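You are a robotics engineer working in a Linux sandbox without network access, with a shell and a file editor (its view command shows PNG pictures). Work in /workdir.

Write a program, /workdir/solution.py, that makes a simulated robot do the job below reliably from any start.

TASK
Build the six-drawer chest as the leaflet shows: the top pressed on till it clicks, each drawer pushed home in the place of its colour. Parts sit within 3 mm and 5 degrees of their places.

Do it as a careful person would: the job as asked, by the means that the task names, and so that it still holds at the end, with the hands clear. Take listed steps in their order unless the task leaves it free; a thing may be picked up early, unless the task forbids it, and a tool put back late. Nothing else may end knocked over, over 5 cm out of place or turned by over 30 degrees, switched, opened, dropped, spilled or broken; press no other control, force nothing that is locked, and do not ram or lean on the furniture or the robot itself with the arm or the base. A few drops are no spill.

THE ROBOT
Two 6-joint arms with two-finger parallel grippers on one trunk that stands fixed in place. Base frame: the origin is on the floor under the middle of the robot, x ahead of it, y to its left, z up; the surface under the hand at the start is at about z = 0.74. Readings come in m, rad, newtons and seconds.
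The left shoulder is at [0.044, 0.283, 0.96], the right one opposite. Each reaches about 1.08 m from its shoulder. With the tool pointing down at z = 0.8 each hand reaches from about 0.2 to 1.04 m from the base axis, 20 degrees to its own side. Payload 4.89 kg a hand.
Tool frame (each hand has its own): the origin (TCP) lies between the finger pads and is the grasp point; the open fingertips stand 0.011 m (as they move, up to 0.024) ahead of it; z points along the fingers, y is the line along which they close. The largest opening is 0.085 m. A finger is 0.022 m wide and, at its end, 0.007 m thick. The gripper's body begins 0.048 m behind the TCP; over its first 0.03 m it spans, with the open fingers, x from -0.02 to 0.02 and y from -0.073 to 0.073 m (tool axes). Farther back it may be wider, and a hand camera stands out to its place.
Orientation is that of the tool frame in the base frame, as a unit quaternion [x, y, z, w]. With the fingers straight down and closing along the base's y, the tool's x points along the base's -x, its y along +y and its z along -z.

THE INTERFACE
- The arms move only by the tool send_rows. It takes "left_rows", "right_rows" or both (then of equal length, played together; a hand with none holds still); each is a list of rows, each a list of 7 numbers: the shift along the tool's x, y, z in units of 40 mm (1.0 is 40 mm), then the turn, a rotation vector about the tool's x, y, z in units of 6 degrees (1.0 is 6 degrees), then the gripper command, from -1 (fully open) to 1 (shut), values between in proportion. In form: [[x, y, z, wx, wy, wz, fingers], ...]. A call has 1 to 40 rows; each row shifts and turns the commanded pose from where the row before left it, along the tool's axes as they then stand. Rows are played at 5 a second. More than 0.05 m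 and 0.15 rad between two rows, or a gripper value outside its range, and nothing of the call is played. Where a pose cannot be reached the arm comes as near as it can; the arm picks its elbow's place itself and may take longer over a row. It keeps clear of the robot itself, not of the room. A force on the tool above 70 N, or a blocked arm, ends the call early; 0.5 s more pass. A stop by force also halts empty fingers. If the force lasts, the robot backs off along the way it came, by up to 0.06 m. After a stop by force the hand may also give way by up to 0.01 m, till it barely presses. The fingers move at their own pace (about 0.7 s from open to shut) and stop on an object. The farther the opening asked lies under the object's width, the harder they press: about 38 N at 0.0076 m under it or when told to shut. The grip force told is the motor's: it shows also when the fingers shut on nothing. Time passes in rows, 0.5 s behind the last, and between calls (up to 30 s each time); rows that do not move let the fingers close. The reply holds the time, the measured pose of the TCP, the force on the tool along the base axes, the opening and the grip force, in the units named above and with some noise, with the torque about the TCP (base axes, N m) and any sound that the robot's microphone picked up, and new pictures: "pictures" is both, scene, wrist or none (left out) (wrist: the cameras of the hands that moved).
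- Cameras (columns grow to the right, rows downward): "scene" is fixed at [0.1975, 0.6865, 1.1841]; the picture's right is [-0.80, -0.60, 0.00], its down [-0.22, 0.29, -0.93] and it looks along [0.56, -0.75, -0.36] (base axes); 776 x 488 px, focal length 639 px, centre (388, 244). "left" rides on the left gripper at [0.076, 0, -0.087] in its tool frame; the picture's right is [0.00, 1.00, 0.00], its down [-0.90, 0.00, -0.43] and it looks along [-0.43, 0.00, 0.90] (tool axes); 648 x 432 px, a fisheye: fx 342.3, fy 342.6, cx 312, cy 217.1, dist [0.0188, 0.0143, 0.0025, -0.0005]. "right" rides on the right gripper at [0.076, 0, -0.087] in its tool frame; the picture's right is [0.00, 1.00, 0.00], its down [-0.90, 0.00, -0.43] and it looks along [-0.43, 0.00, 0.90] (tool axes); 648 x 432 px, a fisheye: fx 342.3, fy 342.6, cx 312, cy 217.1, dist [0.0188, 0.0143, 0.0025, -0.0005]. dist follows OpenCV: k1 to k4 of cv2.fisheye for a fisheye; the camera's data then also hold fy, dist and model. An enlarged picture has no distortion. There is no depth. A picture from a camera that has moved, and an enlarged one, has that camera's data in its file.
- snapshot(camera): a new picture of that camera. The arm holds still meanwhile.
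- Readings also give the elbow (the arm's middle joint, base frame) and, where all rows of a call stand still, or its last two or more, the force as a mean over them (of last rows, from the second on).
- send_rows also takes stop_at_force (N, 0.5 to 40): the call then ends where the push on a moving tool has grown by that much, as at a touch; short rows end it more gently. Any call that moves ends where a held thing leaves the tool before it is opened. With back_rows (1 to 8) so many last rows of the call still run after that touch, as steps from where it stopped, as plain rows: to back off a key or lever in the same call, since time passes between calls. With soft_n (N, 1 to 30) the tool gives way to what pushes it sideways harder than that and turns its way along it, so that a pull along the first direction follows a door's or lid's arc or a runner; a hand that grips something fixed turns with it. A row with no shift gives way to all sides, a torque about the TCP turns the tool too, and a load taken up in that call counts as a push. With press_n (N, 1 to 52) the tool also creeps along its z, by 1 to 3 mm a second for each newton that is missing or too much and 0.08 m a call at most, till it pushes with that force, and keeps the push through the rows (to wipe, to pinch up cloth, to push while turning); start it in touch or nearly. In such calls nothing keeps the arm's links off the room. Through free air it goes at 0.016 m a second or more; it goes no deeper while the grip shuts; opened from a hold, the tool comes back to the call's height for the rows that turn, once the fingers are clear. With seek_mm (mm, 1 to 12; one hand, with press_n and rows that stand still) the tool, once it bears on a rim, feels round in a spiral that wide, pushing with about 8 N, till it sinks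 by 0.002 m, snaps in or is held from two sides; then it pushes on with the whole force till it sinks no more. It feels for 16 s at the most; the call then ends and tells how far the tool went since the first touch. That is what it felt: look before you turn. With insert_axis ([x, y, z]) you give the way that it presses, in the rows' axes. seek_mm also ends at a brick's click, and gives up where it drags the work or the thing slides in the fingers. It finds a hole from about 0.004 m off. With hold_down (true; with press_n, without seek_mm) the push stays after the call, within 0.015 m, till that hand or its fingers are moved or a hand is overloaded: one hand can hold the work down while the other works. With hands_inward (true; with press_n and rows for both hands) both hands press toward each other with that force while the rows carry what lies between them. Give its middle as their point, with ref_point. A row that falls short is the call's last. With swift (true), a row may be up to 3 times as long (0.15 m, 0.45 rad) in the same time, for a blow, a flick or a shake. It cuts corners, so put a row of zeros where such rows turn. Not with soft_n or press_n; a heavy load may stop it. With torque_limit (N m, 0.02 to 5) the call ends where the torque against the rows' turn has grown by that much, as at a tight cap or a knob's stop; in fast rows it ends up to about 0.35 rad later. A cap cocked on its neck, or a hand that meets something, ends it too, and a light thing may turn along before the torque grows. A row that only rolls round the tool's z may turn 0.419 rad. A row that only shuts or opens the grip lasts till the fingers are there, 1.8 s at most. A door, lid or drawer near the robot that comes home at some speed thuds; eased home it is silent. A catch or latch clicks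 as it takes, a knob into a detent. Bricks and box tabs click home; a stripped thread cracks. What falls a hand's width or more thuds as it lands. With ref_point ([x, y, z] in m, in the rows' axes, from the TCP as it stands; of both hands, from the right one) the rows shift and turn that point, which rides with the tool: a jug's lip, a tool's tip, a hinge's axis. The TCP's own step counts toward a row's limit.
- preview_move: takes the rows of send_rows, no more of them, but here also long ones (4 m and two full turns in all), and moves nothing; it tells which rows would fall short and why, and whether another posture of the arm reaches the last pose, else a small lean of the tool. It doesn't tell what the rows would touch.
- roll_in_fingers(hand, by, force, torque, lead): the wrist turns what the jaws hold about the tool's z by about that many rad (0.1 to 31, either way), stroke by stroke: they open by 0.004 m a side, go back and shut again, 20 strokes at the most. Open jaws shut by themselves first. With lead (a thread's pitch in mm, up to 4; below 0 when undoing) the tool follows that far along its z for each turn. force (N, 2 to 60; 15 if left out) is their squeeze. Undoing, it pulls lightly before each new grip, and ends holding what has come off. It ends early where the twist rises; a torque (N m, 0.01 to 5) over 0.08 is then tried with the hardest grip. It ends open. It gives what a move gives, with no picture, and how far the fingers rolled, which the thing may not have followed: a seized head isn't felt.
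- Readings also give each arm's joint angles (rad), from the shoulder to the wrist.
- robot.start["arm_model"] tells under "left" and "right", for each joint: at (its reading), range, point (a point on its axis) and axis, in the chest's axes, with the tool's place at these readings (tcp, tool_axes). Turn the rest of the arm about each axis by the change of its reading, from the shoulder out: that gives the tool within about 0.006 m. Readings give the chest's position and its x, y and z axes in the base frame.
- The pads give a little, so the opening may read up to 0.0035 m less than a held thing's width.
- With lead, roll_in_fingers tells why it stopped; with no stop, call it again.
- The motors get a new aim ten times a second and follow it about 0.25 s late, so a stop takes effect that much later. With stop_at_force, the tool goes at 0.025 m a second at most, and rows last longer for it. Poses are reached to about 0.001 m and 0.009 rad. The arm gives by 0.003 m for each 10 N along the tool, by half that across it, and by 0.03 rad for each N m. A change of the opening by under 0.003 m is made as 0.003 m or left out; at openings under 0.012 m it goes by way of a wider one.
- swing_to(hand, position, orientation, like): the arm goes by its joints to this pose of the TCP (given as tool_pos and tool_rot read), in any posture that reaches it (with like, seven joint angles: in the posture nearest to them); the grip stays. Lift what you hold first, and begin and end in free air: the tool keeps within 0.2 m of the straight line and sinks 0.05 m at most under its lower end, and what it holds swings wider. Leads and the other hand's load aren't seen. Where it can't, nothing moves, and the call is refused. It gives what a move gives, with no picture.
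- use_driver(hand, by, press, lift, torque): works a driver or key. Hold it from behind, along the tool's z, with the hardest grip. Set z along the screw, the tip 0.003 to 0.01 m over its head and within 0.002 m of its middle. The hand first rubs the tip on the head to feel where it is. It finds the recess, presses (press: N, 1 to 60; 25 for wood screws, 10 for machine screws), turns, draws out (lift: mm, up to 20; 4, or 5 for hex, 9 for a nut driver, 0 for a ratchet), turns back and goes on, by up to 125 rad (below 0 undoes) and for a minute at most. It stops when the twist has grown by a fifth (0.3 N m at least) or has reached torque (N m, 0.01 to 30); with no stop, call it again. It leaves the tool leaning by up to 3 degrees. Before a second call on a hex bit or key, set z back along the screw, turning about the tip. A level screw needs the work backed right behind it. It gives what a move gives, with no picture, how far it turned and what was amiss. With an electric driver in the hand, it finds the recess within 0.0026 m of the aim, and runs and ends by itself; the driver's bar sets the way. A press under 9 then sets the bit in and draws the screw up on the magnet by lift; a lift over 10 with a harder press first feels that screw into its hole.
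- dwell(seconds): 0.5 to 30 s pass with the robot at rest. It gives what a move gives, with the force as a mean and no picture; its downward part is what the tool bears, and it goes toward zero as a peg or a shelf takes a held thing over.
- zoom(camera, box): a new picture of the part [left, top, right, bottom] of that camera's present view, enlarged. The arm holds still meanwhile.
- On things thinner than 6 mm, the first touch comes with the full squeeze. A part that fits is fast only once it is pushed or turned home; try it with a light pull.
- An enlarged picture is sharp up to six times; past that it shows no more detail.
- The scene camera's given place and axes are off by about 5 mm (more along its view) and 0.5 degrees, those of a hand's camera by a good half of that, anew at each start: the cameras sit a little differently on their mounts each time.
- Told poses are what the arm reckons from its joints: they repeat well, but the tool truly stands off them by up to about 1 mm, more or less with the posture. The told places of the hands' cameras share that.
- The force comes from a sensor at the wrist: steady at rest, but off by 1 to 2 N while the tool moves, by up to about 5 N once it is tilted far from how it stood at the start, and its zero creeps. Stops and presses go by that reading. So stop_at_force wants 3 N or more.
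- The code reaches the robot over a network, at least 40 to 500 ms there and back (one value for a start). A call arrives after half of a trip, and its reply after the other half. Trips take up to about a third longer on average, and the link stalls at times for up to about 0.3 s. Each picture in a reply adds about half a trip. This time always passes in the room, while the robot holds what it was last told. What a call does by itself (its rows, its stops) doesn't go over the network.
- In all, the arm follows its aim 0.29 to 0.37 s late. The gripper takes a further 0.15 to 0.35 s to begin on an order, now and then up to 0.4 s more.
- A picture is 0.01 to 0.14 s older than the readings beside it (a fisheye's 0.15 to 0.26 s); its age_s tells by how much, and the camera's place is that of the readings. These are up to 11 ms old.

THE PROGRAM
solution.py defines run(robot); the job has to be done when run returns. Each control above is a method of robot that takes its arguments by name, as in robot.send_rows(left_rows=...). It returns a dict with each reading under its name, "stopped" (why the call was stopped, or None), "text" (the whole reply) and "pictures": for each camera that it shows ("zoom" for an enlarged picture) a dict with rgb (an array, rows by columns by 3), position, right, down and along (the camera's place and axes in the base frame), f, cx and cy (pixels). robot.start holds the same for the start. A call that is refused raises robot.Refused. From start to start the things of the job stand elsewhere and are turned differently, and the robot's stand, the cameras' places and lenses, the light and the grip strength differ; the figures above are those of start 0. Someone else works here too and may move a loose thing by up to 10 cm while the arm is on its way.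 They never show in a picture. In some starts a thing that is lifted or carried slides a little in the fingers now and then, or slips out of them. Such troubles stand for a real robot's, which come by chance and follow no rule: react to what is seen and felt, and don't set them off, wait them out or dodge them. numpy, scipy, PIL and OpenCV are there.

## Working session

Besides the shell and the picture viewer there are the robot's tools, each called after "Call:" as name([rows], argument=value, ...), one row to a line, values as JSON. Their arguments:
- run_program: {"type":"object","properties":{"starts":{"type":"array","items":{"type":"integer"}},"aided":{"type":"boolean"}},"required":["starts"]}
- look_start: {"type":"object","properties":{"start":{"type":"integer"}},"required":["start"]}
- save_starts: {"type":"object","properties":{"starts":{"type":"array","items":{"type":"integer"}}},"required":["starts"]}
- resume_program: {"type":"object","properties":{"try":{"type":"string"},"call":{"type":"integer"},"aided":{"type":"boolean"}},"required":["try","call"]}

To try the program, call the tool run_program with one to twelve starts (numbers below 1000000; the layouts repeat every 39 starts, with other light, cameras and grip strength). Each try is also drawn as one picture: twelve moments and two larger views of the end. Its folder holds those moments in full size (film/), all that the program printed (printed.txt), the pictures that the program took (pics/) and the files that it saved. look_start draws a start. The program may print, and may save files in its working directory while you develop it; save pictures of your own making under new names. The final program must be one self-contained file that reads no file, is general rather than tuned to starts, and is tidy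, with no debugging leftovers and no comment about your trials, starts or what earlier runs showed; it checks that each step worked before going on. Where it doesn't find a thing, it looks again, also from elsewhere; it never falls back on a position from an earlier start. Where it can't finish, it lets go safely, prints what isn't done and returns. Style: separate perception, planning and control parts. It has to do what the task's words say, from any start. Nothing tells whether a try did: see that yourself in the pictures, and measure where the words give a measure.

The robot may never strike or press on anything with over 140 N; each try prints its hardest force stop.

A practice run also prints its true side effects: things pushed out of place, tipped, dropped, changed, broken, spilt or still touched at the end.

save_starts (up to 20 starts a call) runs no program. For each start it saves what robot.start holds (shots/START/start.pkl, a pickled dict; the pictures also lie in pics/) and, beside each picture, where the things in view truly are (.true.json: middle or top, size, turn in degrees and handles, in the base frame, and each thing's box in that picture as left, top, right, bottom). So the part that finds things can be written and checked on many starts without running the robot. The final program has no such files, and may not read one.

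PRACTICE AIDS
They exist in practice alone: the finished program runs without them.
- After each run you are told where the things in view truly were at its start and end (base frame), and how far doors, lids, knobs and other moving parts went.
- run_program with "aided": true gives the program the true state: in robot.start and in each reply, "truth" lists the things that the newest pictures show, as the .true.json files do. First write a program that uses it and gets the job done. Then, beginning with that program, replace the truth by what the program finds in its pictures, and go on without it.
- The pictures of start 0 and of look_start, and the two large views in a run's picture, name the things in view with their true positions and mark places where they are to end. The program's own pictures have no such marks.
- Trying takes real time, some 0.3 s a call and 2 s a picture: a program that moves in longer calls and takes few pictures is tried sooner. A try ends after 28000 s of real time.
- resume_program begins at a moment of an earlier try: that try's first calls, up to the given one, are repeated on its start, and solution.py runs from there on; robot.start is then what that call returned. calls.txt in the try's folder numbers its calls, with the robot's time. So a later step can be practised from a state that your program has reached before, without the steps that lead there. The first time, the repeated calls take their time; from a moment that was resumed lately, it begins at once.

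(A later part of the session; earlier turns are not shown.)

```bash
cd /workdir && cat src/p4_control.py src/p5_job.py
```

```text
# ======================================================================================
# Control
# ======================================================================================

class Arm:
    """One arm with its gripper and camera."""

    def __init__(self, robot, hand):
        self.robot, self.hand = robot, hand
        self.side = 1 if hand == "left" else -1
        self.reach = Reach(robot.start["arm_model"][hand], robot.start["chest position"])
        self.clicks = 0             # how many were heard during this arm's moves
        self._read(robot.start)
        self.aim = self.tool        # the commanded pose, from which the next row starts
        self.command = -1.0
        self.camera = Camera(robot, hand, self.tool)
        self.held = None
        self.in_hand = None         # the held part's pose relative to the tool
        self.grip = None
        self.taken_from = None      # where the held part rested
        self.dice = np.random.default_rng(1)

    def _read(self, reply):
        def value(name):
            return np.asarray(reply[f"{self.hand}_{name}"], float)

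        self.tool = pose(1000 * value("tool_pos"), Rotation.from_quat(value("tool_rot")).as_matrix())
        self.force = value("mean force" if f"{self.hand}_mean force" in reply else "ft_force")
        self.opening = float(np.clip(1000 * value("finger_gap"), 0, FULL_OPENING))
        self.clicks += any(sound in reply["text"].partition("heard:")[2] for sound in ("snap", "click"))

    def hold(self, body):
        self.held, self.in_hand = body, inverse(self.tool) @ body.pose

    def tool_for(self, part_pose):
        """The tool pose that puts the held part there."""
        return part_pose @ inverse(self.in_hand)

    def present_grip(self):
        """The grip as the held part now sits in the fingers."""
        return self.grip.turned(inverse(self.grip.tool @ self.in_hand))

    def boxes(self, tool=None, opening=None):
        tool = self.tool if tool is None else tool
        gripper = gripper_boxes(self.opening if opening is None else opening)
        return Boxes.joined([gripper.at(tool), self.reach.boxes(tool)])

    def _send(self, rows, aim, **options):
        """Plays rows that end at aim; gives the reason if the robot stopped them."""
        try:
            reply = self.robot.send_rows(**{f"{self.hand}_rows": rows}, pictures="none", **options)
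        except self.robot.Refused as refusal:
            raise Trouble(f"a move of the {self.hand} arm was refused: {refusal}") from refusal
        self._read(reply)
        self.aim = self.tool if reply["stopped"] else aim
        debug_reply(self, reply)  # DBG
        if self.held:
            self.held.pose = self.tool @ self.in_hand
            too_thin_to_tell = self.grip.width < 7
            if "left the tool" in reply["text"] if too_thin_to_tell else self.opening < self.grip.width - 5:
                part, self.held = self.held, None
                raise Lost(part, self.hand, self.taken_from)
        return reply["stopped"]

    def _play(self, poses, **options):
        for start in range(0, len(poses), 40):
            tools = [self.aim, *poses[start:start + 40]]
            steps = np.array([np.concatenate(offset(*pair)) for pair in zip(tools, tools[1:])])
            steps = np.where(np.abs(steps) < 1e-6, 0, steps / (40, 40, 40, 6, 6, 6))
            stopped = self._send([[*step, self.command] for step in steps.tolist()], tools[-1], **options)
            if stopped:
                return stopped
        return None

    def _path(self, corners, step, angle_step, pause):
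        poses = [self.aim]
        for corner in corners:
            poses += self.reach.between(poses[-1], corner, step, angle_step) + [corner] * pause
        return poses[1:] + poses[-1:] * (2 - pause)

    def move(self, *corners, step=None):
        """Goes through free air along straight lines."""
        step = step or (30 if self.held else 45)
        stopped = self._play(self._path(corners, step, min(step / 5, 8), 1))
        if stopped:
            raise Trouble(f"the {self.hand} arm was stopped: {stopped}")
        distance, angle = offset(self.aim, self.tool)
        if np.linalg.norm(distance) > 10:
            self.aim = self.tool
            raise Trouble(f"the {self.hand} arm fell short by {np.linalg.norm(distance):.0f} mm")
        # Each landing scatters a little; only the part of the error that lasts is taken into the aim.
        share = 1.0 if np.linalg.norm(distance) > 1.5 or np.linalg.norm(angle) > 0.7 else 0.25
        self.aim = self.aim @ pose(share * distance) @ turn(*share * angle)

    def feel(self, *corners, force, step):
        """Goes along straight lines till it meets something; tells whether it did."""
        return bool(self._play(self._path(corners, step, max(step / 3, 0.4), 0), stop_at_force=force))

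    def press(self, way, force):
        """Aims so far into what the tool touches, then eases off again."""
        start = self.aim
        self.feel(pose(way) @ start, force=force, step=2)
        self._play(self._path([start], 5, 1, 0))

    def settle(self, part_pose, points, tolerance, tries=10):
        """Brings points of the held part to within tolerance (its own axes) of where part_pose has them.

        The joints stick, so that small corrections do nothing: the arm steps off and lands afresh.
        """
        for attempt in range(tries):
            if attempt:
                signs = self.dice.choice((-1, 1), 3)
                aside = self.tool_for(part_pose @ shift(-1.5, 1.5 * signs[0], 1.5)) @ turn(*0.5 * signs)
                self.move(aside, self.tool_for(part_pose), step=10)
            else:
                self.move(self.tool_for(part_pose), step=10)
            error = transform(inverse(part_pose) @ self.held.pose, points) - points
            if (np.abs(error) <= np.multiply(tolerance, 1 + 0.1 * attempt)).all():
                break
        debug_print("  settled after", attempt + 1, error.round(2).tolist())  # DBG

    def set_opening(self, opening):
        self.command = float(np.clip(1 - 2 * opening / FULL_OPENING, -1, 1))
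        self._send([[0.0] * 6 + [self.command]], self.aim)

    def grasp(self, part, grip):
        """Shuts the fingers; tells whether they have the part between them."""
        self.set_opening(0)
        if abs(self.opening - grip.width + 1) > 4:
            self.set_opening(grip.opening)
            return False
        self.grip, self.taken_from = grip, part.pose
        part.pose = squared(part.pose, self.tool, grip)
        self.hold(part)
        return True

    def let_go(self, opening):
        self.held = None
        self.set_opening(opening)
# ======================================================================================
# The job
# ======================================================================================

class Cell:
    """Both arms and the scene: safe travel, and looking at things."""

    def __init__(self, robot):
        self.robot = robot
        self.arms = {hand: Arm(robot, hand) for hand in ("left", "right")}
        self.left, self.right = self.arms.values()
        self.scene = Scene()

    @property
    def clicks(self):
        return self.left.clicks + self.right.clicks

    def other(self, arm):
        return self.right if arm is self.left else self.left

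    def clearance_for(self, arm):
        """A function that tells how clear the arm and its load would be at a tool pose."""
        obstacles = Boxes.joined([self.scene.obstacles(arm.held), self.scene.walls])
        neighbour = self.other(arm).boxes()

        def clearance(tool):
            load = [arm.held.shape.hull.at(tool @ arm.in_hand)] if arm.held else []
            moving = Boxes.joined([arm.boxes(tool), *load])
            return min(moving.clearance(obstacles), moving.clearance(neighbour) - 15)
        return clearance

    def route(self, arm, goal):
        return plan_route(arm.reach, arm.aim, goal, self.clearance_for(arm))

    def travel(self, arm, goal):
        corners = self.route(arm, goal)
        if corners is None and not self.other(arm).held:
            self.park(self.other(arm))
            corners = self.route(arm, goal)
        if corners is None:
            raise Trouble(f"the {arm.hand} arm has no free way to {goal[:3, 3].round()}")
        arm.move(*corners)

    def home(self, arm):
        """Where an arm waits: out of the other's way, and the right one clear of the window."""
        middle = self.scene.frame.pose[1, 3] if self.scene.frame else 0
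        return tool_pose((470, middle + (500 if arm is self.left else -280), 1120), 0, 0)

    def park(self, arm):
        home = self.home(arm)
        if np.linalg.norm(offset(arm.tool, home)[0]) > 10:
            corners = self.route(arm, home)
            if corners is None:
                raise Trouble(f"the {arm.hand} arm has no free way back")
            arm.move(*corners)

    def look(self, arm, points):
        blockers = Boxes.joined(gripper_boxes(each.opening).at(each.tool) for each in self.arms.values())
        return arm.camera.look(arm.tool, points, blockers)

    def viewpoints(self, arm, target, distances, yaw, pitch):
        """The poses from which the arm can view the target, the near ones in the given direction first."""
        clearance = self.clearance_for(arm)
        choices = sorted(itertools.product(spread(90, 15), range(0, 60, 10), distances),
                         key=lambda each: np.hypot((each[0] - yaw) / 2, each[1] - pitch) + each[2] / 4)
        tools = (viewing_pose(target, *choice) for choice in choices)
        return (tool for tool in tools if arm.reach.spare(tool) > 10 and clearance(tool) > 15)

    def go_to_view(self, arm, target, distance, yaw=0, pitch=10):
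        for tool in itertools.islice(self.viewpoints(arm, target, distance + np.array([0, 45, 90]), yaw, pitch), 10):
            corners = self.route(arm, tool)
            if corners:
                return arm.move(*corners)
        raise Trouble(f"the {arm.hand} camera finds no place to view {np.round(target)} from")

    def view_region(self, arm, middle, half_size, yaw=0, pitch=10):
        """A picture of a level rectangle."""
        self.go_to_view(arm, middle, 430, yaw, pitch)
        return self.look(arm, middle + grid((-1, 1), (-1, 1), (0,)) * (*half_size, 0))

    def views_around(self, arm, middle, points, count):
        """Pictures of the points from up to count sides that differ as much as they can."""
        self.park(self.other(arm))
        tools = most_different(list(self.viewpoints(arm, middle, [360, 440], 0, 0)), count)
        views = []
        for tool in sorted(tools, key=lambda each: arm.side * heading(each @ turn(y=180))):
            corners = self.route(arm, tool)
            if corners:
                arm.move(*corners)
                views.append(self.look(arm, points))
        return views

    def nearer_arm(self, point):
        return self.left if point[1] > 0 else self.right


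class Survey:
    """Finds the frame, calibrates the cameras on it, finds the parts and reads the leaflet."""

    def __init__(self, cell):
        self.cell, self.scene = cell, cell.scene

    def run(self):
        for _ in range(3):
            try:
                self.find_frame()
                self.calibrate()
                self.read_leaflet()
                self.find_parts()
                break
            except Trouble as trouble:
                print(f"The survey: {trouble}")
        else:
            raise Trouble("the survey did not succeed")
        self.scene.note_homes()

    def find_frame(self):
        cell = self.cell
        for y, yaw in ((-80, 0), (160, 0), (-260, 0), (-80, 30), (160, -30)):
            middle = np.array([820, y, self.scene.board_height])
            arm = cell.nearer_arm(middle)
            cell.park(cell.other(arm))
            view = cell.view_region(arm, middle + (0, 0, 50), (160, 200), yaw)
            poses = level_poses(FRAME, [view], middle, (160, 200), spread(20, 5))
            found = find(FRAME, [view], poses, 1, arm_error=(3, 0.3))
            if found:
                self.scene.frame = found[0]
                return
        raise Trouble("the chest's frame is not to be seen")

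    def calibrate(self):
        """Views the frame from several sides, which tells both its place and the cameras' mounting."""
        cell, frame = self.cell, self.scene.frame
        middle, corners = transform(frame.pose, (0, 0, 65)), frame.hull.corners()
        by_arm = [cell.views_around(arm, middle, corners, 4) for arm in (cell.right, cell.left)]
        views = [*by_arm[0], *by_arm[1]]
        freedom = {frame: ((6, 6, 6, FIXED, FIXED, 2), (0, 0, 0))}
        refine(views, [frame], freedom, (4, 4, *COARSE_TO_FINE, 0.12), arm_error=(0.3, 0.03), mount_error=(6, 0.4))
        debug_print("frame", describe(frame.pose), [round(support(frame, [view]), 2) for view in views])  # DBG
        debug_print("mounts", [describe(arm.camera.mount_error) for arm in cell.arms.values()])  # DBG
        if any(len(each) < 3 or support(frame, each) < FOUND for each in by_arm):
            raise Trouble("the pictures of the frame do not agree")
        self.scene.datum = frame.pose

    def read_leaflet(self):
        """Reads the drawers' colours from two places, which also tells where the leaflet stands."""
        cell, frame = self.cell, self.scene.frame
        readings, sightlines = [], []
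        for y, yaw in ((-250, 0), (-250, -30), (-400, 0), (-100, 0), (-250, 30), (100, 0), (300, 0), (300, 30)):
            middle = transform(frame.pose, (150, y, 40))
            arm = cell.nearer_arm(middle)
            cell.park(cell.other(arm))
            cell.go_to_view(arm, middle, 330, yaw, 30)
            wide = cell.look(arm, middle + np.array([(0, -170, -40), (0, 170, 60)]))
            glimpse = read_leaflet(wide, least_fill=0.1)
            if not glimpse:
                continue
            spot = wide.pose[:3, 3] + 330 * wide.ray(glimpse[1])
            close = cell.look(arm, spot + np.array([(0, -55, 0), (0, 55, 0)]))
            reading = read_leaflet(close, least_fill=0.3)
            if reading:
                readings.append(reading[0])
                sightlines.append((close.pose[:3, 3], close.ray(reading[1])))
                if readings.count(reading[0]) == 2:
                    drawing = triangulate(sightlines)
                    self.scene.colours = reading[0]
                    self.scene.leaflet = LEAFLET.at(pose(drawing))
                    debug_print("leaflet", reading[0], drawing.round())  # DBG
                    return
        raise Trouble("the leaflet's drawing of the finished chest cannot be read")

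    def find_parts(self):
        """Looks all over the board, and from other sides as long as a loose part is missing."""
        cell, scene = self.cell, self.scene
        remembered, scene.parts = scene.loose(), scene.built_in()
        scene.surveyed = False
        views = []
        for sweep, (yaw, x) in enumerate(((0, -80), (0, 90), (35, -40), (-35, -120), (-35, 90))):
            for y in (-380, -220, -40, 180, 340)[::-1 if sweep % 2 else 1]:
                middle = transform(scene.frame.pose, (x, y, 20))
                arm = cell.nearer_arm(middle)
                cell.park(cell.other(arm))
                views.append(cell.view_region(arm, middle, (170, 170), yaw))
            self.find_resting(views[-5:], remembered)
            while sweep and scene.missing() and self.find_fallen(views):
                self.find_resting(views[:5], remembered)
            if not scene.missing():
                break
        else:
            print("Not seen:", ", ".join(shape.name for shape in scene.missing()))
        scene.surveyed = True

    def find_resting(self, views, remembered):
        """Adds the missing parts that are where they were, or that rest level on the board or on their stands."""
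        scene = self.scene
        for shape in KIT:
            likely = [part.pose for part in remembered if part.shape is shape and stands_free(part, scene.bodies)]
            middle = transform(scene.frame.pose, (-70, 0, RISER_HEIGHT if shape is SHELF else 0))
            racks_known = remembered and shape in (UPRIGHT, BACK)
            for yaws in (spread(180, 5)[:-1],) if shape is DRAWER else (spread(15, 5), spread(90, 5)[:-1]):
                count = scene.missing().count(shape)
                if count:
                    poses = level_poses(shape, [] if racks_known else views, middle, (220, 520), yaws)
                    found = find(shape, views, poses, count, scene.bodies, likely)
                    scene.parts, likely = scene.parts + found, []
                    debug_print("found", [(each.name, describe(inverse(scene.frame.pose) @ each.pose)) for each in found])  # DBG

    def find_fallen(self, views):
        """Adds one missing part that lies anyhow, after a look at it from all sides; tells whether there was one."""
        cell, scene = self.cell, self.scene
        corners = space_corners(views)
        corners = corners[Boxes.joined([scene.leaflet, *(body.hull for body in scene.bodies)]).distances(corners[:, :3, 3]) > 2]
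        candidates = [each for shape in KIT if shape in scene.missing()
                      for each in fallen_candidates(shape, views, corners, scene.bodies)]
        for _, part in sorted(candidates, key=lambda each: -each[0])[:2]:
            points = (part.hull.corners()[:, None] + 12 * CORNER_SIGNS).reshape(-1, 3)
            close = [view for arm in cell.arms.values() for view in cell.views_around(arm, part.centre, points, 3)]
            views += close
            rating = right_way_up(part, close, scene.bodies)
            debug_print("fallen", part.name, round(rating, 2), describe(inverse(scene.frame.pose) @ part.pose), len(close))  # DBG
            debug_draw("fallen " + part.name, close, [part], scene.bodies)  # DBG
            if rating >= FOUND and stands_free(part, scene.bodies):
                scene.parts.append(part)
                return True
        return False
```

```bash
cd /workdir && cat src/p6_handle.py
```

```text
class Handler:
    """Takes parts up, measures them in the fingers, passes them from hand to hand and puts them down.

    A hold is a pair of an arm and a grip.
    """

    def __init__(self, cell):
        self.cell, self.scene = cell, cell.scene
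        self.tried = set()          # grips that have had their turn on a fallen part

    def room(self, arm, tool, opening, part):
        """How clear the arm would be of the scene, but for the part, and of the other arm at its home."""
        boxes, other = arm.boxes(tool, opening), self.cell.other(arm)
        return min(boxes.clearance(self.scene.obstacles(part)), boxes.clearance(self.scene.walls) - 14,
                   boxes.clearance(other.boxes(self.cell.home(other))) - 35)

    def ease_at(self, arm, part, tools, opening):
        """How easily the arm can work on the part at the tool poses; negative if it cannot."""
        ease = min(6, *(arm.reach.spare(tool) / 8 for tool in tools))
        for tool in tools:
            if ease > 0:
                ease = min(ease, self.room(arm, tool, opening, part) - 1)
        return ease

    def ease(self, arm, part, grip, places):
        """How easily the arm can take the part by this grip and bring it to the places."""
        ease = self.ease_at(arm, part, [part.pose @ tool for tool in grip.approach(0, 18, 36, HOVER)], grip.opening)
        if ease > 0 and self.room(arm, part.pose @ grip.tool, grip.width, part) < 0:
            return -1.0
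        return min(ease, self.ease_at(arm, part, [place @ grip.tool for place in places], grip.width + 10)) if ease > 0 else ease

    def easiest(self, parts, grips, places):
        """The arm, part and grip that suit best, or None; of equals, the nearest part and the arm on its side."""
        def merit(arm, part, grip):
            distance = np.linalg.norm(offset(self.scene.frame.pose, part.pose)[0])
            liking = 1 + 0.02 * (arm is self.cell.nearer_arm(part.centre)) - distance / 5000
            return liking * self.ease(arm, part, grip, [lifted[part], *places])

        lifted = {part: self.scene.lifted_free(part) for part in parts}
        ways = list(itertools.product(self.cell.arms.values(), parts, grips))
        merits = [merit(*way) for way in ways]
        debug_print("  eases", np.round(merits, 1).tolist() if len(merits) < 20 else max(merits))  # DBG
        return ways[np.argmax(merits)] if ways and max(merits) > 0 else None

    def goals(self, part, grips, places):
        """The holds that can bring the part to the places; each maps to its grip and the half turn that it allows for."""
        return {(arm, grip.turned(symmetry)): (grip, symmetry)
                for symmetry, grip, arm in itertools.product(part.shape.symmetries, grips, self.cell.arms.values())
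                if self.ease_at(arm, part, [place @ grip.tool for place in places], grip.width + 10) > 0}

    def meeting(self, part, *holds):
        """A pose of the part over the board, as low as may be, where two holds can have it at once; else None."""
        def clear(place):
            tools = [[place @ tool for tool in grip.approach(0, HOVER)] for _, grip in holds]
            if any(arm.reach.spare(tool) < 15 for (arm, _), pair in zip(holds, tools) for tool in pair):
                return False
            links = [Boxes.joined(map(arm.reach.boxes, pair)) for (arm, _), pair in zip(holds, tools)]
            hands = [grip.swept.at(place) for _, grip in holds]
            return (Boxes.joined([*links, *hands, part.shape.hull.at(place)]).clearance(self.scene.obstacles(part), 25) > 20
                    and all(links[i].clearance(Boxes.joined([links[1 - i], hands[1 - i]]), 35) > 30 for i in (0, 1)))

        (left, left_grip), (right, right_grip) = sorted(holds, key=lambda hold: -hold[0].side)
        if left is right or left_grip.swept.clearance(right_grip.swept, 15) < 12:
            return None
        x = self.scene.frame.pose[0, 3] - 160
        places = (shift(x, 0, self.scene.board_height + height) @ rotation @ pose(-part.shape.centre)
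                  for rotation in meeting_turns(left_grip, right_grip) for height in (130, 180, 230))
        return next(filter(clear, places), None)

    def relay(self, part, firsts, goals):
        """The shortest chain of holds that passes the part from one of the firsts to one of the goals; else None."""
        chains = [[goal] for goal in goals]
        for _ in range(3):
            for first, chain in itertools.product(firsts, chains):
                if self.meeting(part, first, chain[0]) is not None:
                    return [first, *chain]
            longer = ([(self.cell.other(chain[0][0]), grip), *chain] for grip in all_grips(part.shape)[::5] for chain in chains[:6])
            chains = list(itertools.islice((chain for chain in longer if self.meeting(part, *chain[:2]) is not None), 40))
        return None

    def take(self, parts, grips, places):
        """Takes up one of the parts by one of the grips, such that it can be brought to the places; gives the arm or None."""
        way = self.easiest(parts, grips, places)
        if way:
            self.pick(*way)
        return way and way[0]

    def take_and_pass(self, parts, grips, places):
        """The same, where a part has to be taken some other way first and passed from hand to hand."""
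        for least_ease, part in itertools.product((2, 0), parts):
            goals, lifted = self.goals(part, grips, places), self.scene.lifted_free(part)
            firsts = ((arm, grip) for grip in all_grips(part.shape) for arm in self.cell.arms.values()
                      if grip not in self.tried and self.ease(arm, part, grip, [lifted]) > least_ease)
            chain = goals and self.relay(part, list(itertools.islice(firsts, 40)), goals)
            if chain:
                debug_print("  chain", [(arm.hand, describe(grip.tool), grip.width) for arm, grip in chain])  # DBG
                arm, grip = chain[0]
                if not self.scene.rests_level(part):
                    self.tried.add(grip)
                self.pick(arm, part, grip)
                return self.pass_on(arm, goals)
        return None

    def move_drawer(self, drawers, places):
        """Puts one of the drawers at the first of the places that a hand can bring it to; gives it, or None."""
        across, by_wall = drawer_grips()
        for take, grips in ((self.take, across), (self.take, by_wall), (self.take_and_pass, across[::5])):
            by_relay = take == self.take_and_pass
            able = drawers if by_relay else [drawer for drawer in drawers if self.easiest([drawer], grips, [])]
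            for place in places[:3 if by_relay else None] if able else ():
                arm = take(able, grips, [place, shift(z=HOVER) @ place])
                if arm:
                    drawer = arm.held
                    self.put_down(arm, place)
                    return drawer
        return None

    def still_there(self, arm, part):
        """Looks at a resting part once more; tells whether it is where it was thought to be."""
        view, others = self.cell.look(arm, part.hull.corners()), self.scene.without(part)
        seen = Body(part.shape, part.pose)
        rating = fit_resting(seen, [view], others, least=0.1)
        debug_print("  still there", part.name, round(rating, 2), describe(inverse(part.pose) @ seen.pose))  # DBG
        debug_draw("there " + part.name, [view], [seen], others)  # DBG
        if rating >= FOUND:
            if len(part.shape.marks):
                right_way_round(seen, [view], others)
            part.pose = seen.pose
        return rating >= FOUND

    def close_in(self, arm, part, grip):
        """From a little way off, goes in and grips the part."""
        outside, goal = (part.pose @ tool for tool in grip.approach(HOVER, 0))
        arm.move(outside)
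        met = arm.feel(goal, force=6, step=5)
        if met or not arm.grasp(part, grip):
            arm.move(outside, step=15)
            raise Trouble(f"the {arm.hand} hand {'met something on its way to' if met else 'did not close on'} the {part.name}")

    def pick(self, arm, part, grip):
        """Grips a part and lifts it; one that has fallen is drawn out by feel."""
        cell, planned, level = self.cell, part.pose, self.scene.rests_level(part)
        cell.park(cell.other(arm))
        arm.set_opening(grip.opening)
        cell.travel(arm, part.pose @ grip.approach(HOVER)[0])
        if level and not (self.still_there(arm, part) and np.linalg.norm(offset(planned, part.pose)[0]) < 10):
            raise Trouble(f"the {part.name} is no longer where it was")
        lift = self.scene.lifted_free(part) @ inverse(part.pose)
        self.close_in(arm, part, grip)
        if level:
            arm.move(lift @ arm.aim, step=12)
        elif arm.feel(lift @ arm.aim, force=10, step=5):
            self.release(arm)
            raise Trouble(f"the {part.name} is caught where it lies")
        if not self.measure(arm, part.hull.corners()) and level:
            raise Trouble(f"the {part.name} is not seen in the fingers")

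    def release(self, arm, opening=None, away=None):
        """Lets go and backs off, by default just as the hand closed in."""
        away = HOVER * arm.held.pose[:3, :3] @ arm.grip.outward if away is None else away
        arm.let_go(opening or arm.grip.opening)
        arm.move(pose(away) @ arm.aim, step=15)

    def pass_on(self, arm, goals):
        """Passes the held part from hand to hand till one of the goals has it; gives that arm."""
        part = arm.held
        for _ in range(4):
            arm = self.hand_over(arm, goals)
            if (arm, arm.grip) in goals:
                arm.grip, symmetry = goals[arm, arm.grip]
                part.pose = part.pose @ symmetry
                arm.hold(part)
                return arm
        raise Trouble(f"the {part.name} does not come into a grip that suits")

    def hand_over(self, giver, goals):
        """Holds the part out, measures it there, and lets the other hand take it on its way to the goals; gives that arm."""
        def hold_out():
            chain = self.relay(part, [(giver, giver.present_grip())], goals)
            if not chain:
                raise Trouble(f"the other hand cannot take the {part.name} as it sits in the fingers")
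            debug_print("  hold out", [(arm.hand, describe(grip.tool), grip.width) for arm, grip in chain], describe(self.meeting(part, *chain[:2])))  # DBG
            cell.travel(giver, giver.tool_for(self.meeting(part, *chain[:2])))
            return chain[1][1]

        cell, part, taker = self.cell, giver.held, self.cell.other(giver)
        taker.set_opening(hold_out().opening)
        cell.go_to_view(taker, part.centre, 300, *facing_view(part, giver.boxes(), giver.side))
        self.gauge(giver, part.hull.corners(), taker)
        grip = hold_out()
        taker.set_opening(grip.opening)
        cell.travel(taker, part.pose @ grip.approach(HOVER)[0])
        self.close_in(taker, part, grip)
        taker.taken_from = giver.taken_from
        self.release(giver)
        cell.park(giver)
        return taker

    def lower(self, arm, place):
        """Brings the held part from above to a place near the board, feeling for what may have come to lie there."""
        above = arm.tool_for(shift(z=max(self.scene.board_height + 48 - place[2, 3], 0)) @ place)
        self.cell.travel(arm, above)
        if arm.feel(arm.tool_for(place), force=5, step=5):
            arm.move(above, step=15)
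            raise Trouble(f"the {arm.held.name} met something on its way down")

    def put_down(self, arm, place):
        part = arm.held
        self.lower(arm, shift(z=RACK_HEIGHT + 6) @ place)
        self.measure(arm, part.hull.corners())
        arm.settle(shift(z=RACK_HEIGHT + 4) @ place, part.shape.inner[[0, -1]], (1, 0.5, 1.5))
        self.set_down(arm, place[2, 3])
        part.pose = shift(*part.pose[:2, 3], place[2, 3]) @ turn(z=heading(part.pose))

    def set_down(self, arm, height):
        """Lowers the held part straight down till it rests, at that height at the lowest, and lets go."""
        arm.feel(shift(z=height - 1 - arm.held.pose[2, 3]) @ arm.aim, force=4, step=3)
        self.release(arm)

    def put_back(self, arm):
        """Returns the held part to a resting place, by way of the other hand if need be."""
        part = arm.held
        ways_down = [[place, shift(z=HOVER) @ place] for place in self.scene.resting_places(part, arm.taken_from)]
        for places in ways_down:
            if self.ease_at(arm, part, [*map(arm.tool_for, places)], arm.grip.opening) > -0.5:
                return self.put_down(arm, places[0])
        for places in ways_down:
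            goals = self.goals(part, FETCHING_GRIPS[part.shape], places)
            if goals:
                return self.put_down(self.pass_on(arm, goals), places[0])
        raise Trouble(f"there is no place to put the {part.name} back")

    def gauge(self, arm, points, helper=None, places=()):
        """Measures the held part, and checks that, as it sits in the fingers, it can be brought to the places."""
        part = arm.held
        if not self.measure(arm, points, helper):
            raise Trouble(f"the {part.name} is not seen where the fingers should have it")
        for tool in map(arm.tool_for, places):
            if arm.reach.spare(tool) < -Reach.SLACK / 2 or self.room(arm, tool, arm.opening, part) < 0:
                raise Trouble(f"the {part.name} sits askew in the fingers")

    def measure(self, arm, points, helper=None):
        """Measures the held part against the chest, in pictures of the given points; tells whether it was seen."""
        part, scene, chest = arm.held, self.scene, self.scene.chest()
        views = [self.cell.look(each, points) for each in (arm, helper) if each]
        seen = Body(part.shape, part.pose)
        rating = fit_held(seen, arm.tool, arm.grip.outward, chest, views, scene.loose(part))
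        debug_print("  gauge", part.name, round(rating, 2), "moved", describe(inverse(part.pose) @ seen.pose), "frame", describe(chest.pose))  # DBG
        debug_print("        part in frame", describe(inverse(chest.pose) @ seen.pose))  # DBG
        debug_draw("gauge " + part.name, views, [seen, chest], scene.loose(part))  # DBG
        if rating >= FOUND:
            scene.move_frame(chest.pose)
            part.pose = seen.pose
            arm.hold(part)
        return rating >= FOUND
```

```bash
cd /workdir && cat src/p7_build.py
```

```text
class Builder:
    """Carries out the steps of the leaflet."""

    ATTEMPTS = 6
    SEATED = 2.0                    # the most that a part may be seen to stand out of its seat

    def __init__(self, robot):
        self.cell = Cell(robot)
        self.scene, self.survey, self.handler = self.cell.scene, Survey(self.cell), Handler(self.cell)
        self.done = {}              # for each finished step's title, the arm and the part
        self.clicks_before_top = 0

    def at(self, relative):
        return self.scene.frame.pose @ relative

    def carry_out(self, step):
        """Builds one part in; after trouble it frees the hands, looks at all parts afresh and tries again."""
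        arm = part = None
        for attempt in range(self.ATTEMPTS):
            try:
                if attempt:
                    self.stand_down()
                if part is None or part.seat is None:
                    if attempt:
                        checkpoint(self.cell, "stood down")  # DBG
                        self.survey.find_parts()
                        checkpoint(self.cell, "surveyed again")  # DBG
                    arm, part = self.set_in(step)
                self.bring_home(arm, part, step)
                self.done[step.title] = arm, part
                return
            except Trouble as trouble:
                print(f"{step.title}: {trouble}")
                debug_print("TROUBLE", trouble)  # DBG
                if STOP_AT_TROUBLE: raise  # DBG
                if isinstance(trouble, Lost):
                    trouble.part.pose = trouble.taken_from
        raise Trouble(f"{step.title} did not go in")

    def set_in(self, step):
        """Fetches a part and leaves it in or on its place; gives the arm and the part."""
        insert = {TOP: self.insert_top, SHELF: self.feed_in, DRAWER: self.feed_in}.get(step.shape, self.insert_plate)
        arm = self.fetch(step)
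        part = arm.held
        checkpoint(self.cell, "fetched")  # DBG
        try:
            insert(arm, step)
        except Lost as lost:
            if np.linalg.norm(offset(self.at(step.seat), part.pose)[0]) > 125:
                raise
            print(f"{step.title}: {lost} at its place")
            self.handler.release(arm, away=70 * step.outward)
        return arm, part

    def stand_down(self):
        """Puts back what a hand holds, and brings both hands away from the work."""
        for arm in self.cell.arms.values():
            if arm.held:
                self.handler.put_back(arm)
        for arm in self.cell.arms.values():
            self.cell.park(arm)

    def withdraw(self):
        """Ends with empty hands, clear of the work; a part that cannot be put back is set down where it is."""
        for _ in range(3):
            try:
                return self.stand_down()
            except Trouble as trouble:
                print(f"On withdrawing: {trouble}")
            for arm in self.cell.arms.values():
                with contextlib.suppress(Trouble):
                    if arm.held:
                        self.handler.set_down(arm, self.scene.board_height)

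    def inspect(self, steps):
        """Looks at every drawer once more, and pushes home one that has come out."""
        for step in steps:
            if step.shape is DRAWER:
                arm, part = self.done.pop(step.title)
                self.cell.park(self.cell.other(arm))
                self.bring_home(arm, part, step)
                self.done[step.title] = arm, part

    def fetch(self, step):
        """Takes up a part for the step, one that has fallen first, so that it can be carried in; gives the arm.

        A drawer that no hand can take the right way round is first put down in front of the chest.
        """
        scene, handler = self.scene, self.handler
        parts = [part for part in scene.loose() if step.suits(part)]
        if not parts:
            raise Trouble("the part for it is not to be seen")
        if step.shape in (SHELF, DRAWER):
            parts = self.clear_lane(step) or parts
        grips, places = BUILDING_GRIPS[step.shape], [self.at(step.seat) @ place for place in way_in(step)]
        for level in (False, True):
            group = [part for part in parts if scene.rests_level(part) == level]
            arm = handler.take(group, grips, places)
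            if not arm and group and step.shape is DRAWER:
                drawer = handler.move_drawer(group, scene.free_places([*map(self.at, TURNING_PLACES)], group))
                arm = drawer and handler.take([drawer], grips, places)
            arm = arm or handler.take_and_pass(group, grips, places)
            if arm:
                return arm
        raise Trouble("no hand can take the part where it lies and bring it to its place")

    def clear_lane(self, step):
        """Moves aside the drawers that lie in front of the step's opening, but for one that is to go in there."""
        space = lane(step).at(self.scene.frame.pose)
        blocking = [part for part in self.scene.loose() if part.shape is DRAWER and part.hull.clearance(space) < 0]
        wanted = [part for part in blocking if step.suits(part)][:1]
        for drawer in blocking:
            if drawer not in wanted:
                places = self.scene.free_places([*map(self.at, SPARE_PLACES)], [drawer], space)
                if not self.handler.move_drawer([drawer], places):
                    raise Trouble(f"no hand can move the {drawer.name} out of the way")
        return wanted

    def insert_plate(self, arm, step):
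        part, handler, seat = arm.held, self.handler, step.seat
        self.thread(arm, seat, [self.at(seat) @ place for place in way_in(step)])
        # The fingers cannot follow the back sheet quite to the floor; it slides down the last bit by itself.
        lowest = -1.5 if step.shape is UPRIGHT else next(
            (z for z in range(40) if handler.room(arm, arm.tool_for(self.at(seat) @ shift(z=z)), 14, part) > 1.5), 40)
        met = arm.feel(arm.tool_for(self.at(seat) @ shift(z=lowest)), force=8, step=5)
        debug_print("  down", lowest, met, describe(inverse(self.at(seat)) @ part.pose), arm.force)  # DBG
        handler.release(arm, arm.grip.width + 12, (0, 0, 40))

    def thread(self, arm, seat, places):
        """Threads the held plate into its two grooves, one corner after the other."""
        part, helper = arm.held, self.cell.other(arm)
        half = part.shape.solid.halves[:, 0].max()
        corners = np.array([(-half, 0, 0), (half, 0, 0)])
        hand_end = np.sign(arm.grip.tool[0, 3] - 1)
        tilt = np.degrees(1.75 / half)

        def entering(along, aside, height, tilt):
            """The plate over the grooves, with the corner under the hand lower than the other."""
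            return (self.at(seat) @ shift(-hand_end * along, aside, POST_TOP - FLOOR + height)
                    @ about((hand_end * half, 0, 0), turn(y=hand_end * tilt)))

        self.cell.travel(arm, arm.tool_for(entering(0, 0, 18, tilt)))
        across = -helper.side * (80 if part.shape is UPRIGHT else 40)
        self.cell.go_to_view(helper, entering(0, 0, 30, 0)[:3, 3], 300, across, 40)
        region = transform(entering(0, 0, 0, 0), grid((-half - 15, half + 15), (-15, 15), (-30, 125)))
        self.handler.gauge(arm, region, helper, places)
        for aside in (0, 0, 0.4, -0.4, 0.8, -0.8):
            arm.move(arm.tool_for(entering(0.7, aside, 4, tilt)), step=10)
            self.handler.gauge(arm, region, helper, places)
            arm.settle(entering(0.7, aside, 3, tilt), corners, (0.4, 0.25, 0.6))
            stages = ((0.7, -4.5, tilt), (-0.7, -4.5, tilt), (-0.3, -7, 0), (0, -20, 0))
            met = arm.feel(*(arm.tool_for(entering(along, aside, height, lean)) for along, height, lean in stages), force=3.5, step=1)
            debug_print("  threaded", not met, transform(inverse(entering(0, 0, 0, 0)) @ part.pose, corners).round(2).tolist(), arm.force)  # DBG
            if not met:
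                return
            arm.move(shift(z=entering(0, 0, 8, 0)[2, 3] - part.pose[2, 3]) @ arm.aim, step=4)
            self.handler.gauge(arm, region, helper, places)
        raise Trouble(f"the {part.name} does not go into its grooves")

    def insert_top(self, arm, step):
        """Lowers the top onto its two pins."""
        part, helper = arm.held, self.cell.other(arm)
        holes = grid((-57.3,), (-65.8, 65.8), (0,))
        region = transform(self.at(step.seat), grid((-65, 65), (-85, 85), (-50, 25)))
        self.cell.travel(arm, arm.tool_for(self.at(step.seat) @ shift(z=24)))
        self.cell.go_to_view(helper, self.at(step.seat)[:3, 3], 300, -80 * helper.side, 40)
        self.clicks_before_top = self.cell.clicks
        for x, y in ((0, 0), (0, 0), (0.6, 0), (-0.6, 0), (0, 0.6), (0, -0.6)):
            self.handler.gauge(arm, region, helper, [self.at(step.seat)])
            arm.settle(self.at(step.seat) @ shift(x, y, 11), holes, (0.5, 0.5, 1))
            arm.feel(arm.tool_for(self.at(step.seat) @ shift(x, y, -2)), force=5, step=1)
            debug_print("  down", describe(inverse(self.at(step.seat)) @ part.pose), arm.force)  # DBG
            self.handler.gauge(arm, region, helper)
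            if np.abs(transform(inverse(self.at(step.seat)) @ part.pose, holes) - holes).max() < 3:
                return self.handler.release(arm, away=(0, 0, 40))
            arm.move(shift(z=15) @ arm.aim, step=5)
        raise Trouble("the top does not go onto its pins")

    def feed_in(self, arm, step):
        """Feeds a shelf or a drawer into its opening, as far as the fingers can follow."""
        part = arm.held
        start, ready, *inward = feeding_path(step)
        region = transform(self.at(step.seat), grid((-110, 0), (-60, 60), (-12, 75)))
        self.handler.lower(arm, self.at(step.seat) @ start)
        for aside, higher in ((0, 0), (0, 0), (0, 1), (0, -1), (0.8, 0), (-0.8, 0)):
            self.handler.gauge(arm, region, places=[self.at(step.seat) @ place for place in way_in(step)])
            opening = self.at(step.seat) @ shift(0, aside, higher)
            arm.settle(opening @ ready, grid((0, 112), (0,), (0,)), (1, 0.5, 0.7))
            met = arm.feel(*(arm.tool_for(opening @ place) for place in inward), force=4, step=3)
            debug_print("  slid", met, describe(inverse(self.at(step.seat)) @ part.pose), arm.force)  # DBG
            if not met:
                arm.feel(shift(z=0.3 - inward[-1][2, 3] - higher) @ arm.aim, force=3, step=2)
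                return self.handler.release(arm, away=(-70, 0, 10))
            arm.move(shift(x=(opening @ start)[0, 3] - part.pose[0, 3]) @ arm.aim, step=5)
        raise Trouble(f"the {part.name} does not go into its opening")

    def standing_out(self, arm, part, step):
        """Looks how far a part stands out of its seat."""
        scene, seat = self.scene, self.at(step.seat)
        expected = float(np.clip(offset(seat, part.pose)[0] @ step.outward, 0, 70))
        distances = [0 if part.shape is BACK else expected, *range(0, 72, 8)]
        outline = part.shape.edges[:, :3]
        outer_end = outline[outline @ step.outward > (outline @ step.outward).max() - 45]
        region = np.vstack([transform(seat @ pose(out * step.outward), outer_end) for out in (-25, expected + 25)])
        for yaw, pitch in ((-20 * arm.side, 20), (0, 35), (20 * arm.side, 20), (-45 * arm.side, 35)):
            self.cell.go_to_view(arm, region.mean(0), 260, yaw, pitch)
            chest, seen = scene.chest(part), Body(part.shape, seat)
            views = [self.cell.look(arm, region)]
            rating = fit_inserted(seen, step.seat, step.outward, distances, chest, views, scene.loose(part))
            distance, angle = offset(chest.pose @ step.seat, seen.pose)
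            out = distance @ step.outward
            debug_print("  seat", part.name, round(rating, 2), describe(inverse(chest.pose @ step.seat) @ seen.pose), "frame", describe(chest.pose))  # DBG
            debug_draw("seat " + part.name, views, [seen, chest], scene.loose(part))  # DBG
            if rating >= FOUND and np.linalg.norm(distance - out * step.outward) < 2.8 and np.linalg.norm(angle) < 4:
                part.seat = step.seat @ pose(out * step.outward * (out > self.SEATED))
                scene.move_frame(chest.pose)
                return out
        part.seat = None
        raise Trouble(f"the {part.name} is not seen in its place")

    def top_clicked(self):
        return self.cell.clicks > self.clicks_before_top

    def bring_home(self, arm, part, step):
        """Pushes a part till it is seen to sit in its place, and the top till it clicks as well."""
        for attempt in range(4):
            out = self.standing_out(arm, part, step)
            if out <= self.SEATED and (part.shape is not TOP or self.top_clicked()):
                return
            self.push(arm, part, step, out, attempt)
        raise Trouble(f"the {part.name} does not go home")

    def push(self, arm, part, step, out, attempt):
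        """Pushes a part home with the shut fingers, harder at each attempt."""
        def tool(distance):
            return self.at(step.seat) @ pose(distance * step.outward) @ touch

        touch = max(pushing_poses(part.shape), key=lambda each: round(min(
            self.handler.ease_at(arm, part, [self.at(step.seat) @ pose(distance * step.outward) @ each
                                             for distance in (0, out + 20)], 0), 2), 1))
        arm.set_opening(0)
        self.cell.travel(arm, tool(out + 20))
        arm.feel(tool(3), force=5 + 3 * attempt, step=4)
        met = arm.feel(tool(-0.7), force=4 + 3 * attempt, step=1)
        debug_print("  pushed", met, (inverse(self.at(step.seat)) @ arm.tool @ inverse(touch))[:3, 3].round(1), arm.force)  # DBG
        if part.shape is TOP and not self.top_clicked():
            arm.press((0, 0, -15 - 4 * attempt), force=40)
        part.pose = self.at(step.seat)
        arm.move(tool(55), step=15)
        arm.set_opening(68)


def run(robot):
    robot = debug_robot(robot)  # DBG
    builder = Builder(robot)
    steps = []
    if STATE: builder.survey.run = lambda: restore(builder, STATE)  # DBG
    try:
        builder.survey.run()
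        checkpoint(builder.cell, "surveyed")  # DBG
        steps = leaflet_steps(builder.scene.colours)
        for step in steps:
            if step.title in builder.done: continue  # DBG
            debug_print("STEP", step.title, step.colour)  # DBG
            builder.carry_out(step)
            checkpoint(builder.cell, "placed")  # DBG
        builder.inspect(steps)
    except Trouble as trouble:
        print(f"Stopping: {trouble}")
        if STOP_AT_TROUBLE: raise  # DBG
    builder.withdraw()
    left_over = [step.title for step in steps if step.title not in builder.done] if steps else ["the whole chest"]
    print(f"Not done: {', '.join(left_over)}" if left_over else "The chest is built.")
```

```bash
cd /workdir && cat dev/t_front.py; cat dev/replay.py; cat src/dbg.py; ls runs/ | tr '\n' ' '; cat dev/lg.sh dev/plan_all.sh dev/mk_inject.sh
```

```text
exec(open('/workdir/dev/t_seat.py').read().split("if __name__")[0])
OUT=[]
def debug_print(*a):
    if 'front' in a[0]: OUT.append(a[1:])
for run in sys.argv[1:]:
    OUT.clear(); res=[]
    for e,sc,part,step,views,first in cases(run,('drawer','shelf')):
        m=re.search(r'\(([-\d. ]+)\|([-\d. ]+)\) frame \(([-\d. ]+)\|([-\d. ]+)\)',e['line'])
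        P=lambda a,b: pose(list(map(float,a.split())),Rotation.from_euler('xyz',list(map(float,b.split())),degrees=True).as_matrix())
        seen=Body(part.shape,P(m[3],m[4])@step.seat@P(m[1],m[2]),part.colour)
        ok=shows_front(seen,views[0]); res.append(f"{e['name'][0]}{OUT[-1][1]}/{OUT[-1][0]}"+('' if ok else '!!'))
    print(run,' '.join(res))
"""offline replay of the fits of a (non-resumed) run"""
exec(open('/workdir/dev/lib.py').read())
import re, os
def load_state(run,n):
    st=pickle.load(open(f'/workdir/runs/{run}/state_{n:04d}.pkl','rb'))
    sc=Scene(); bodies=[Body(SHAPES()[a],p,c,s) for a,p,c,s in st['bodies']]
    sc.frame,sc.parts,sc.colours,sc.datum=bodies[0],bodies[1:],st['colours'],st['datum']
    sc.leaflet=Boxes(*st['leaflet']); cams={}
    for h,v in st['arms'].items(): cams[h]=FakeCam(); cams[h].mount_error=v[2]
    return sc,cams,st,bodies
def zoom_map(run):
    calls=[int(l.split()[0]) for l in open(f'/workdir/runs/{run}/calls.txt') if l.strip().endswith('zoom')]
    files=sorted(zooms(run),key=lambda f:int(os.path.basename(f).split('_')[0]))
    return dict(zip(calls[-len(files):],files))
def events(run):
    """(kind, name, step title, [(call, hand, gap)], previous checkpoint, next 'placed' checkpoint, line)"""
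    lines=open(f'/workdir/runs/{run}/log.txt').read().split('\n'); out=[]; n=0; gap={}; hand=None; title=None; prev=None
    zs=zoom_map(run)
    for i,l in enumerate(lines):
        m=re.search(r'#(\d+) t=\d+ (\w+) .* gap ([\d.]+)',l)
        if m: n=int(m[1]); hand=m[2]; gap[hand]=float(m[3]); continue
        m=re.search(r'CHECKPOINT call (\d+)',l)
        if m: prev=int(m[1])
        m=re.search(r'STEP (the .*) (\w+)$',l)
        if m: title=m[1]
        m=re.search(r'\]   (seat|gauge|still there) ([a-z ]+) [\d.]+',l)
        if m:
            calls=[]
            while n+1 in zs and (not calls or m[1]=='gauge'): n+=1; calls.append(n)
            nxt=next((int(re.search(r'call (\d+)',k)[1]) for k in lines[i:] if 'CHECKPOINT' in k and 'placed' in k),None)
            out.append(dict(kind=m[1],name=m[2],title=title,calls=calls,gap=dict(gap),hand=hand,prev=prev,next=nxt,line=l))
    return out
def views_of(run,e,cams,holder=None):
    zs=zoom_map(run); first=holder or e['hand']; hands=[first,'left' if first=='right' else 'right']
    vs=[loadv(zs[c],cams[h],e['gap'].get(h,85)) for c,h in zip(e['calls'],hands)]
    B=Boxes.joined(v.blockers for v in vs)
    for v in vs: v.blockers=B
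    return vs
def held_by(st): return next(h for h,v in st['arms'].items() if v[3] is not None)
import time as _time, warnings; warnings.filterwarnings("ignore", "Gimbal")
_T0 = _time.time()
def debug_print(*a):
    with open("log.txt", "a") as f: print(f"[{_time.time()-_T0:4.0f}]", *a, file=f)
def describe(m):
    return "(%.2f %.2f %.2f | %.2f %.2f %.2f)" % (*m[:3, 3], *Rotation.from_matrix(m[:3, :3]).as_euler("xyz", degrees=True))
_N = [0]
def overlay(view, bodies, others=()):
    im = ((view.rgb[:, :, ::-1] / 255.) ** 0.8 * 255).astype(np.uint8).copy()
    for b in bodies:
        s = Sighting(view, b, [*bodies, *others])
        if not len(s.edges): continue
        pts, across, off, st, w = s.measure(0.2)
        ok = ((np.abs(off) < 1.6 * w[:, None]) & (st > 0)).any(1)
        for q, k in zip(view.project(pts)[0], ok):
            cv2.circle(im, tuple(((q - 0.5) * 16).astype(int)), 8, (0, 255, 0) if k else (255, 0, 255), -1, cv2.LINE_AA, 4)
    return im
def debug_draw(tag, views, bodies, others=()):
    _N[0] += 1
    if not views: return
    cv2.imwrite(f"d{_N[0]:03d}_{tag.replace(' ', '_')}.jpg", np.hstack([overlay(v, bodies, others) for v in views]), [cv2.IMWRITE_JPEG_QUALITY, 92])
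import pickle as _pickle, base64 as _b64
VERBOSE = [False]
def debug_reply(arm, reply):
    extra = [l for l in reply["text"].split("\n") if not l.startswith(("left_", "right_", "time:", "chest ", "left joints allow", "right joints allow"))]
    extra = [l for l in extra if not l.startswith("stops so far")]
    if any("leant" in l for l in extra): print("LEANT", arm.robot.n, extra)
    if VERBOSE[0] or extra or reply["stopped"]:
        d, a = offset(arm.aim, arm.tool)
        debug_print(f"    #{arm.robot.n} t={reply['time']:.0f}", arm.hand, arm.tool[:3, 3].round(1), "err", (arm.tool[:3, 3] - arm.aim[:3, 3]).round(1), a.round(1), "F", arm.force.round(1), "T", reply[arm.hand + "_ft_torque"], "gap", round(arm.opening, 1), "|", " / ".join(extra)[:400])
class Counting:
    def __init__(s, robot, n=0):
        s._r = robot; s.n = n; s.start = dict(robot.start); s.Refused = robot.Refused; s.last = robot.start
    def __getattr__(s, name):
        f = getattr(s._r, name)
        def call(*a, **k):
            s.n += 1; s.last = f(*a, **k); return s.last
        return call
SHAPES = lambda: {s.name: s for s in (FRAME, UPRIGHT, BACK, TOP, SHELF, DRAWER)}
def checkpoint(b, tag):
    sc = b.scene; bodies = sc.bodies
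    st = dict(n=b.robot.n, tag=tag, bodies=[(x.shape.name, x.pose, x.colour, x.seat) for x in bodies], colours=sc.colours, datum=sc.datum, homes=[(x.shape.name, x.pose, x.colour) for x in sc.homes],
              leaflet=(sc.leaflet.centres, sc.leaflet.axes, sc.leaflet.halves), model=b.robot.start["arm_model"], taken={h: a.taken_from for h, a in b.arms.items()},
              arms={h: (a.aim, a.command, a.camera.mount_error, bodies.index(a.held) if a.held else None, a.in_hand, a.grip and (a.grip.tool, a.grip.width, a.grip.opening, a.grip.outward)) for h, a in b.arms.items()})
    _pickle.dump(st, open(f"state_{b.robot.n:04d}.pkl", "wb"))
    debug_print(f"CHECKPOINT call {b.robot.n} t={b.robot.last.get('time')} {tag}")
def restore(builder, st):
    b = builder.cell
    bodies = [Body(SHAPES()[n], p, c, s) for n, p, c, s in st["bodies"]]
    sc = b.scene; sc.frame, sc.parts, sc.colours, sc.leaflet, sc.surveyed = bodies[0], bodies[1:], st["colours"], Boxes(*st["leaflet"]), True
    sc.datum = st.get("datum", sc.frame.pose)
    sc.homes = [Body(SHAPES()[n], p, c) for n, p, c in st["homes"]]
    sc.stands = Boxes.joined(Boxes.spanning(STANDS.get(home.shape, [])).at(home.pose) for home in sc.homes)
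    for h, (aim, cmd, me, held, inh, grip) in st["arms"].items():
        a = b.arms[h]; a.aim, a.command, a.camera.mount_error, a.in_hand = aim, cmd, me, inh
        a.grip = grip and Grip(*grip)
        a.taken_from = st.get("taken", {}).get(h)
        a.held = bodies[held] if held is not None else None
    for step in leaflet_steps(sc.colours):
        for part in sc.built_in():
            if part.shape is step.shape and np.linalg.norm(part.seat[:3, 3] - step.seat[:3, 3]) < 6:
                part.seat = step.seat; builder.done[step.title] = b.right, part
STATE = None
STOP_AT_TROUBLE = False
def debug_robot(robot):
    r = Counting(robot, STATE["n"] if STATE else 0)
    if STATE: r.start["arm_model"] = STATE["model"]
    return r
002_start0 003_start0 004_start0 005_start0 006_start0 007_start0 007_start1 007_start3 007_start5 008_start0 008_start1 008_start11 008_start19 009_start0 010_start0 011_start0 011_start1 011_start16 012_start1 013_start1 014_start0 014_start1 014_start2 014_start3 014_start4 014_start5 015_start1 015_start10 015_start11 015_start12 015_start13 015_start3 015_start4 015_start5 015_start6 015_start7 015_start8 015_start9 016_start1 016_start10 016_start11 016_start2 016_start3 016_start4 016_start9 017_start0 017_start12 017_start13 017_start14 017_start15 017_start16 017_start5 017_start6 017_start7 017_start8 018_start0 018_start1 018_start12 018_start13 018_start14 018_start5 018_start6 018_start7 018_start8 019_start0 019_start5 020_start5 021_start0 022_start0 023_start0 # lg.sh RUN [from-pattern]: the log without the calls
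grep -v "^\[ *[0-9]*\]     #\|CHECKPOINT\|eases\|candidate\|part in frame\|leaflet cluster\|settled\|marks\|^\[ *[0-9]*\] found\|fits \[[0-9.]*\]" /workdir/runs/$1/log.txt | sed 's/ frame (.*//; s/^\[ *[0-9]*\] //' | cut -c1-150
cd /workdir; (python3 dev/t_plan.py 0 1 2 3 4 5 6 7 8 9 > /tmp/a.txt 2>&1 & python3 dev/t_plan.py 10 11 12 13 14 15 16 17 18 19 > /tmp/b.txt 2>&1; wait); cat /tmp/a.txt /tmp/b.txt | cut -c1-260
# mk_inject.sh SEED "PLANS-dict" [build args]
cd /workdir; (cat dev/x_which.py; echo "SEED = $1; PLANS = $2"; cat dev/x_inject_body.py) > /tmp/x_inject.py; shift; shift; python3 dev/build.py extra=/tmp/x_inject.py "$@"
```

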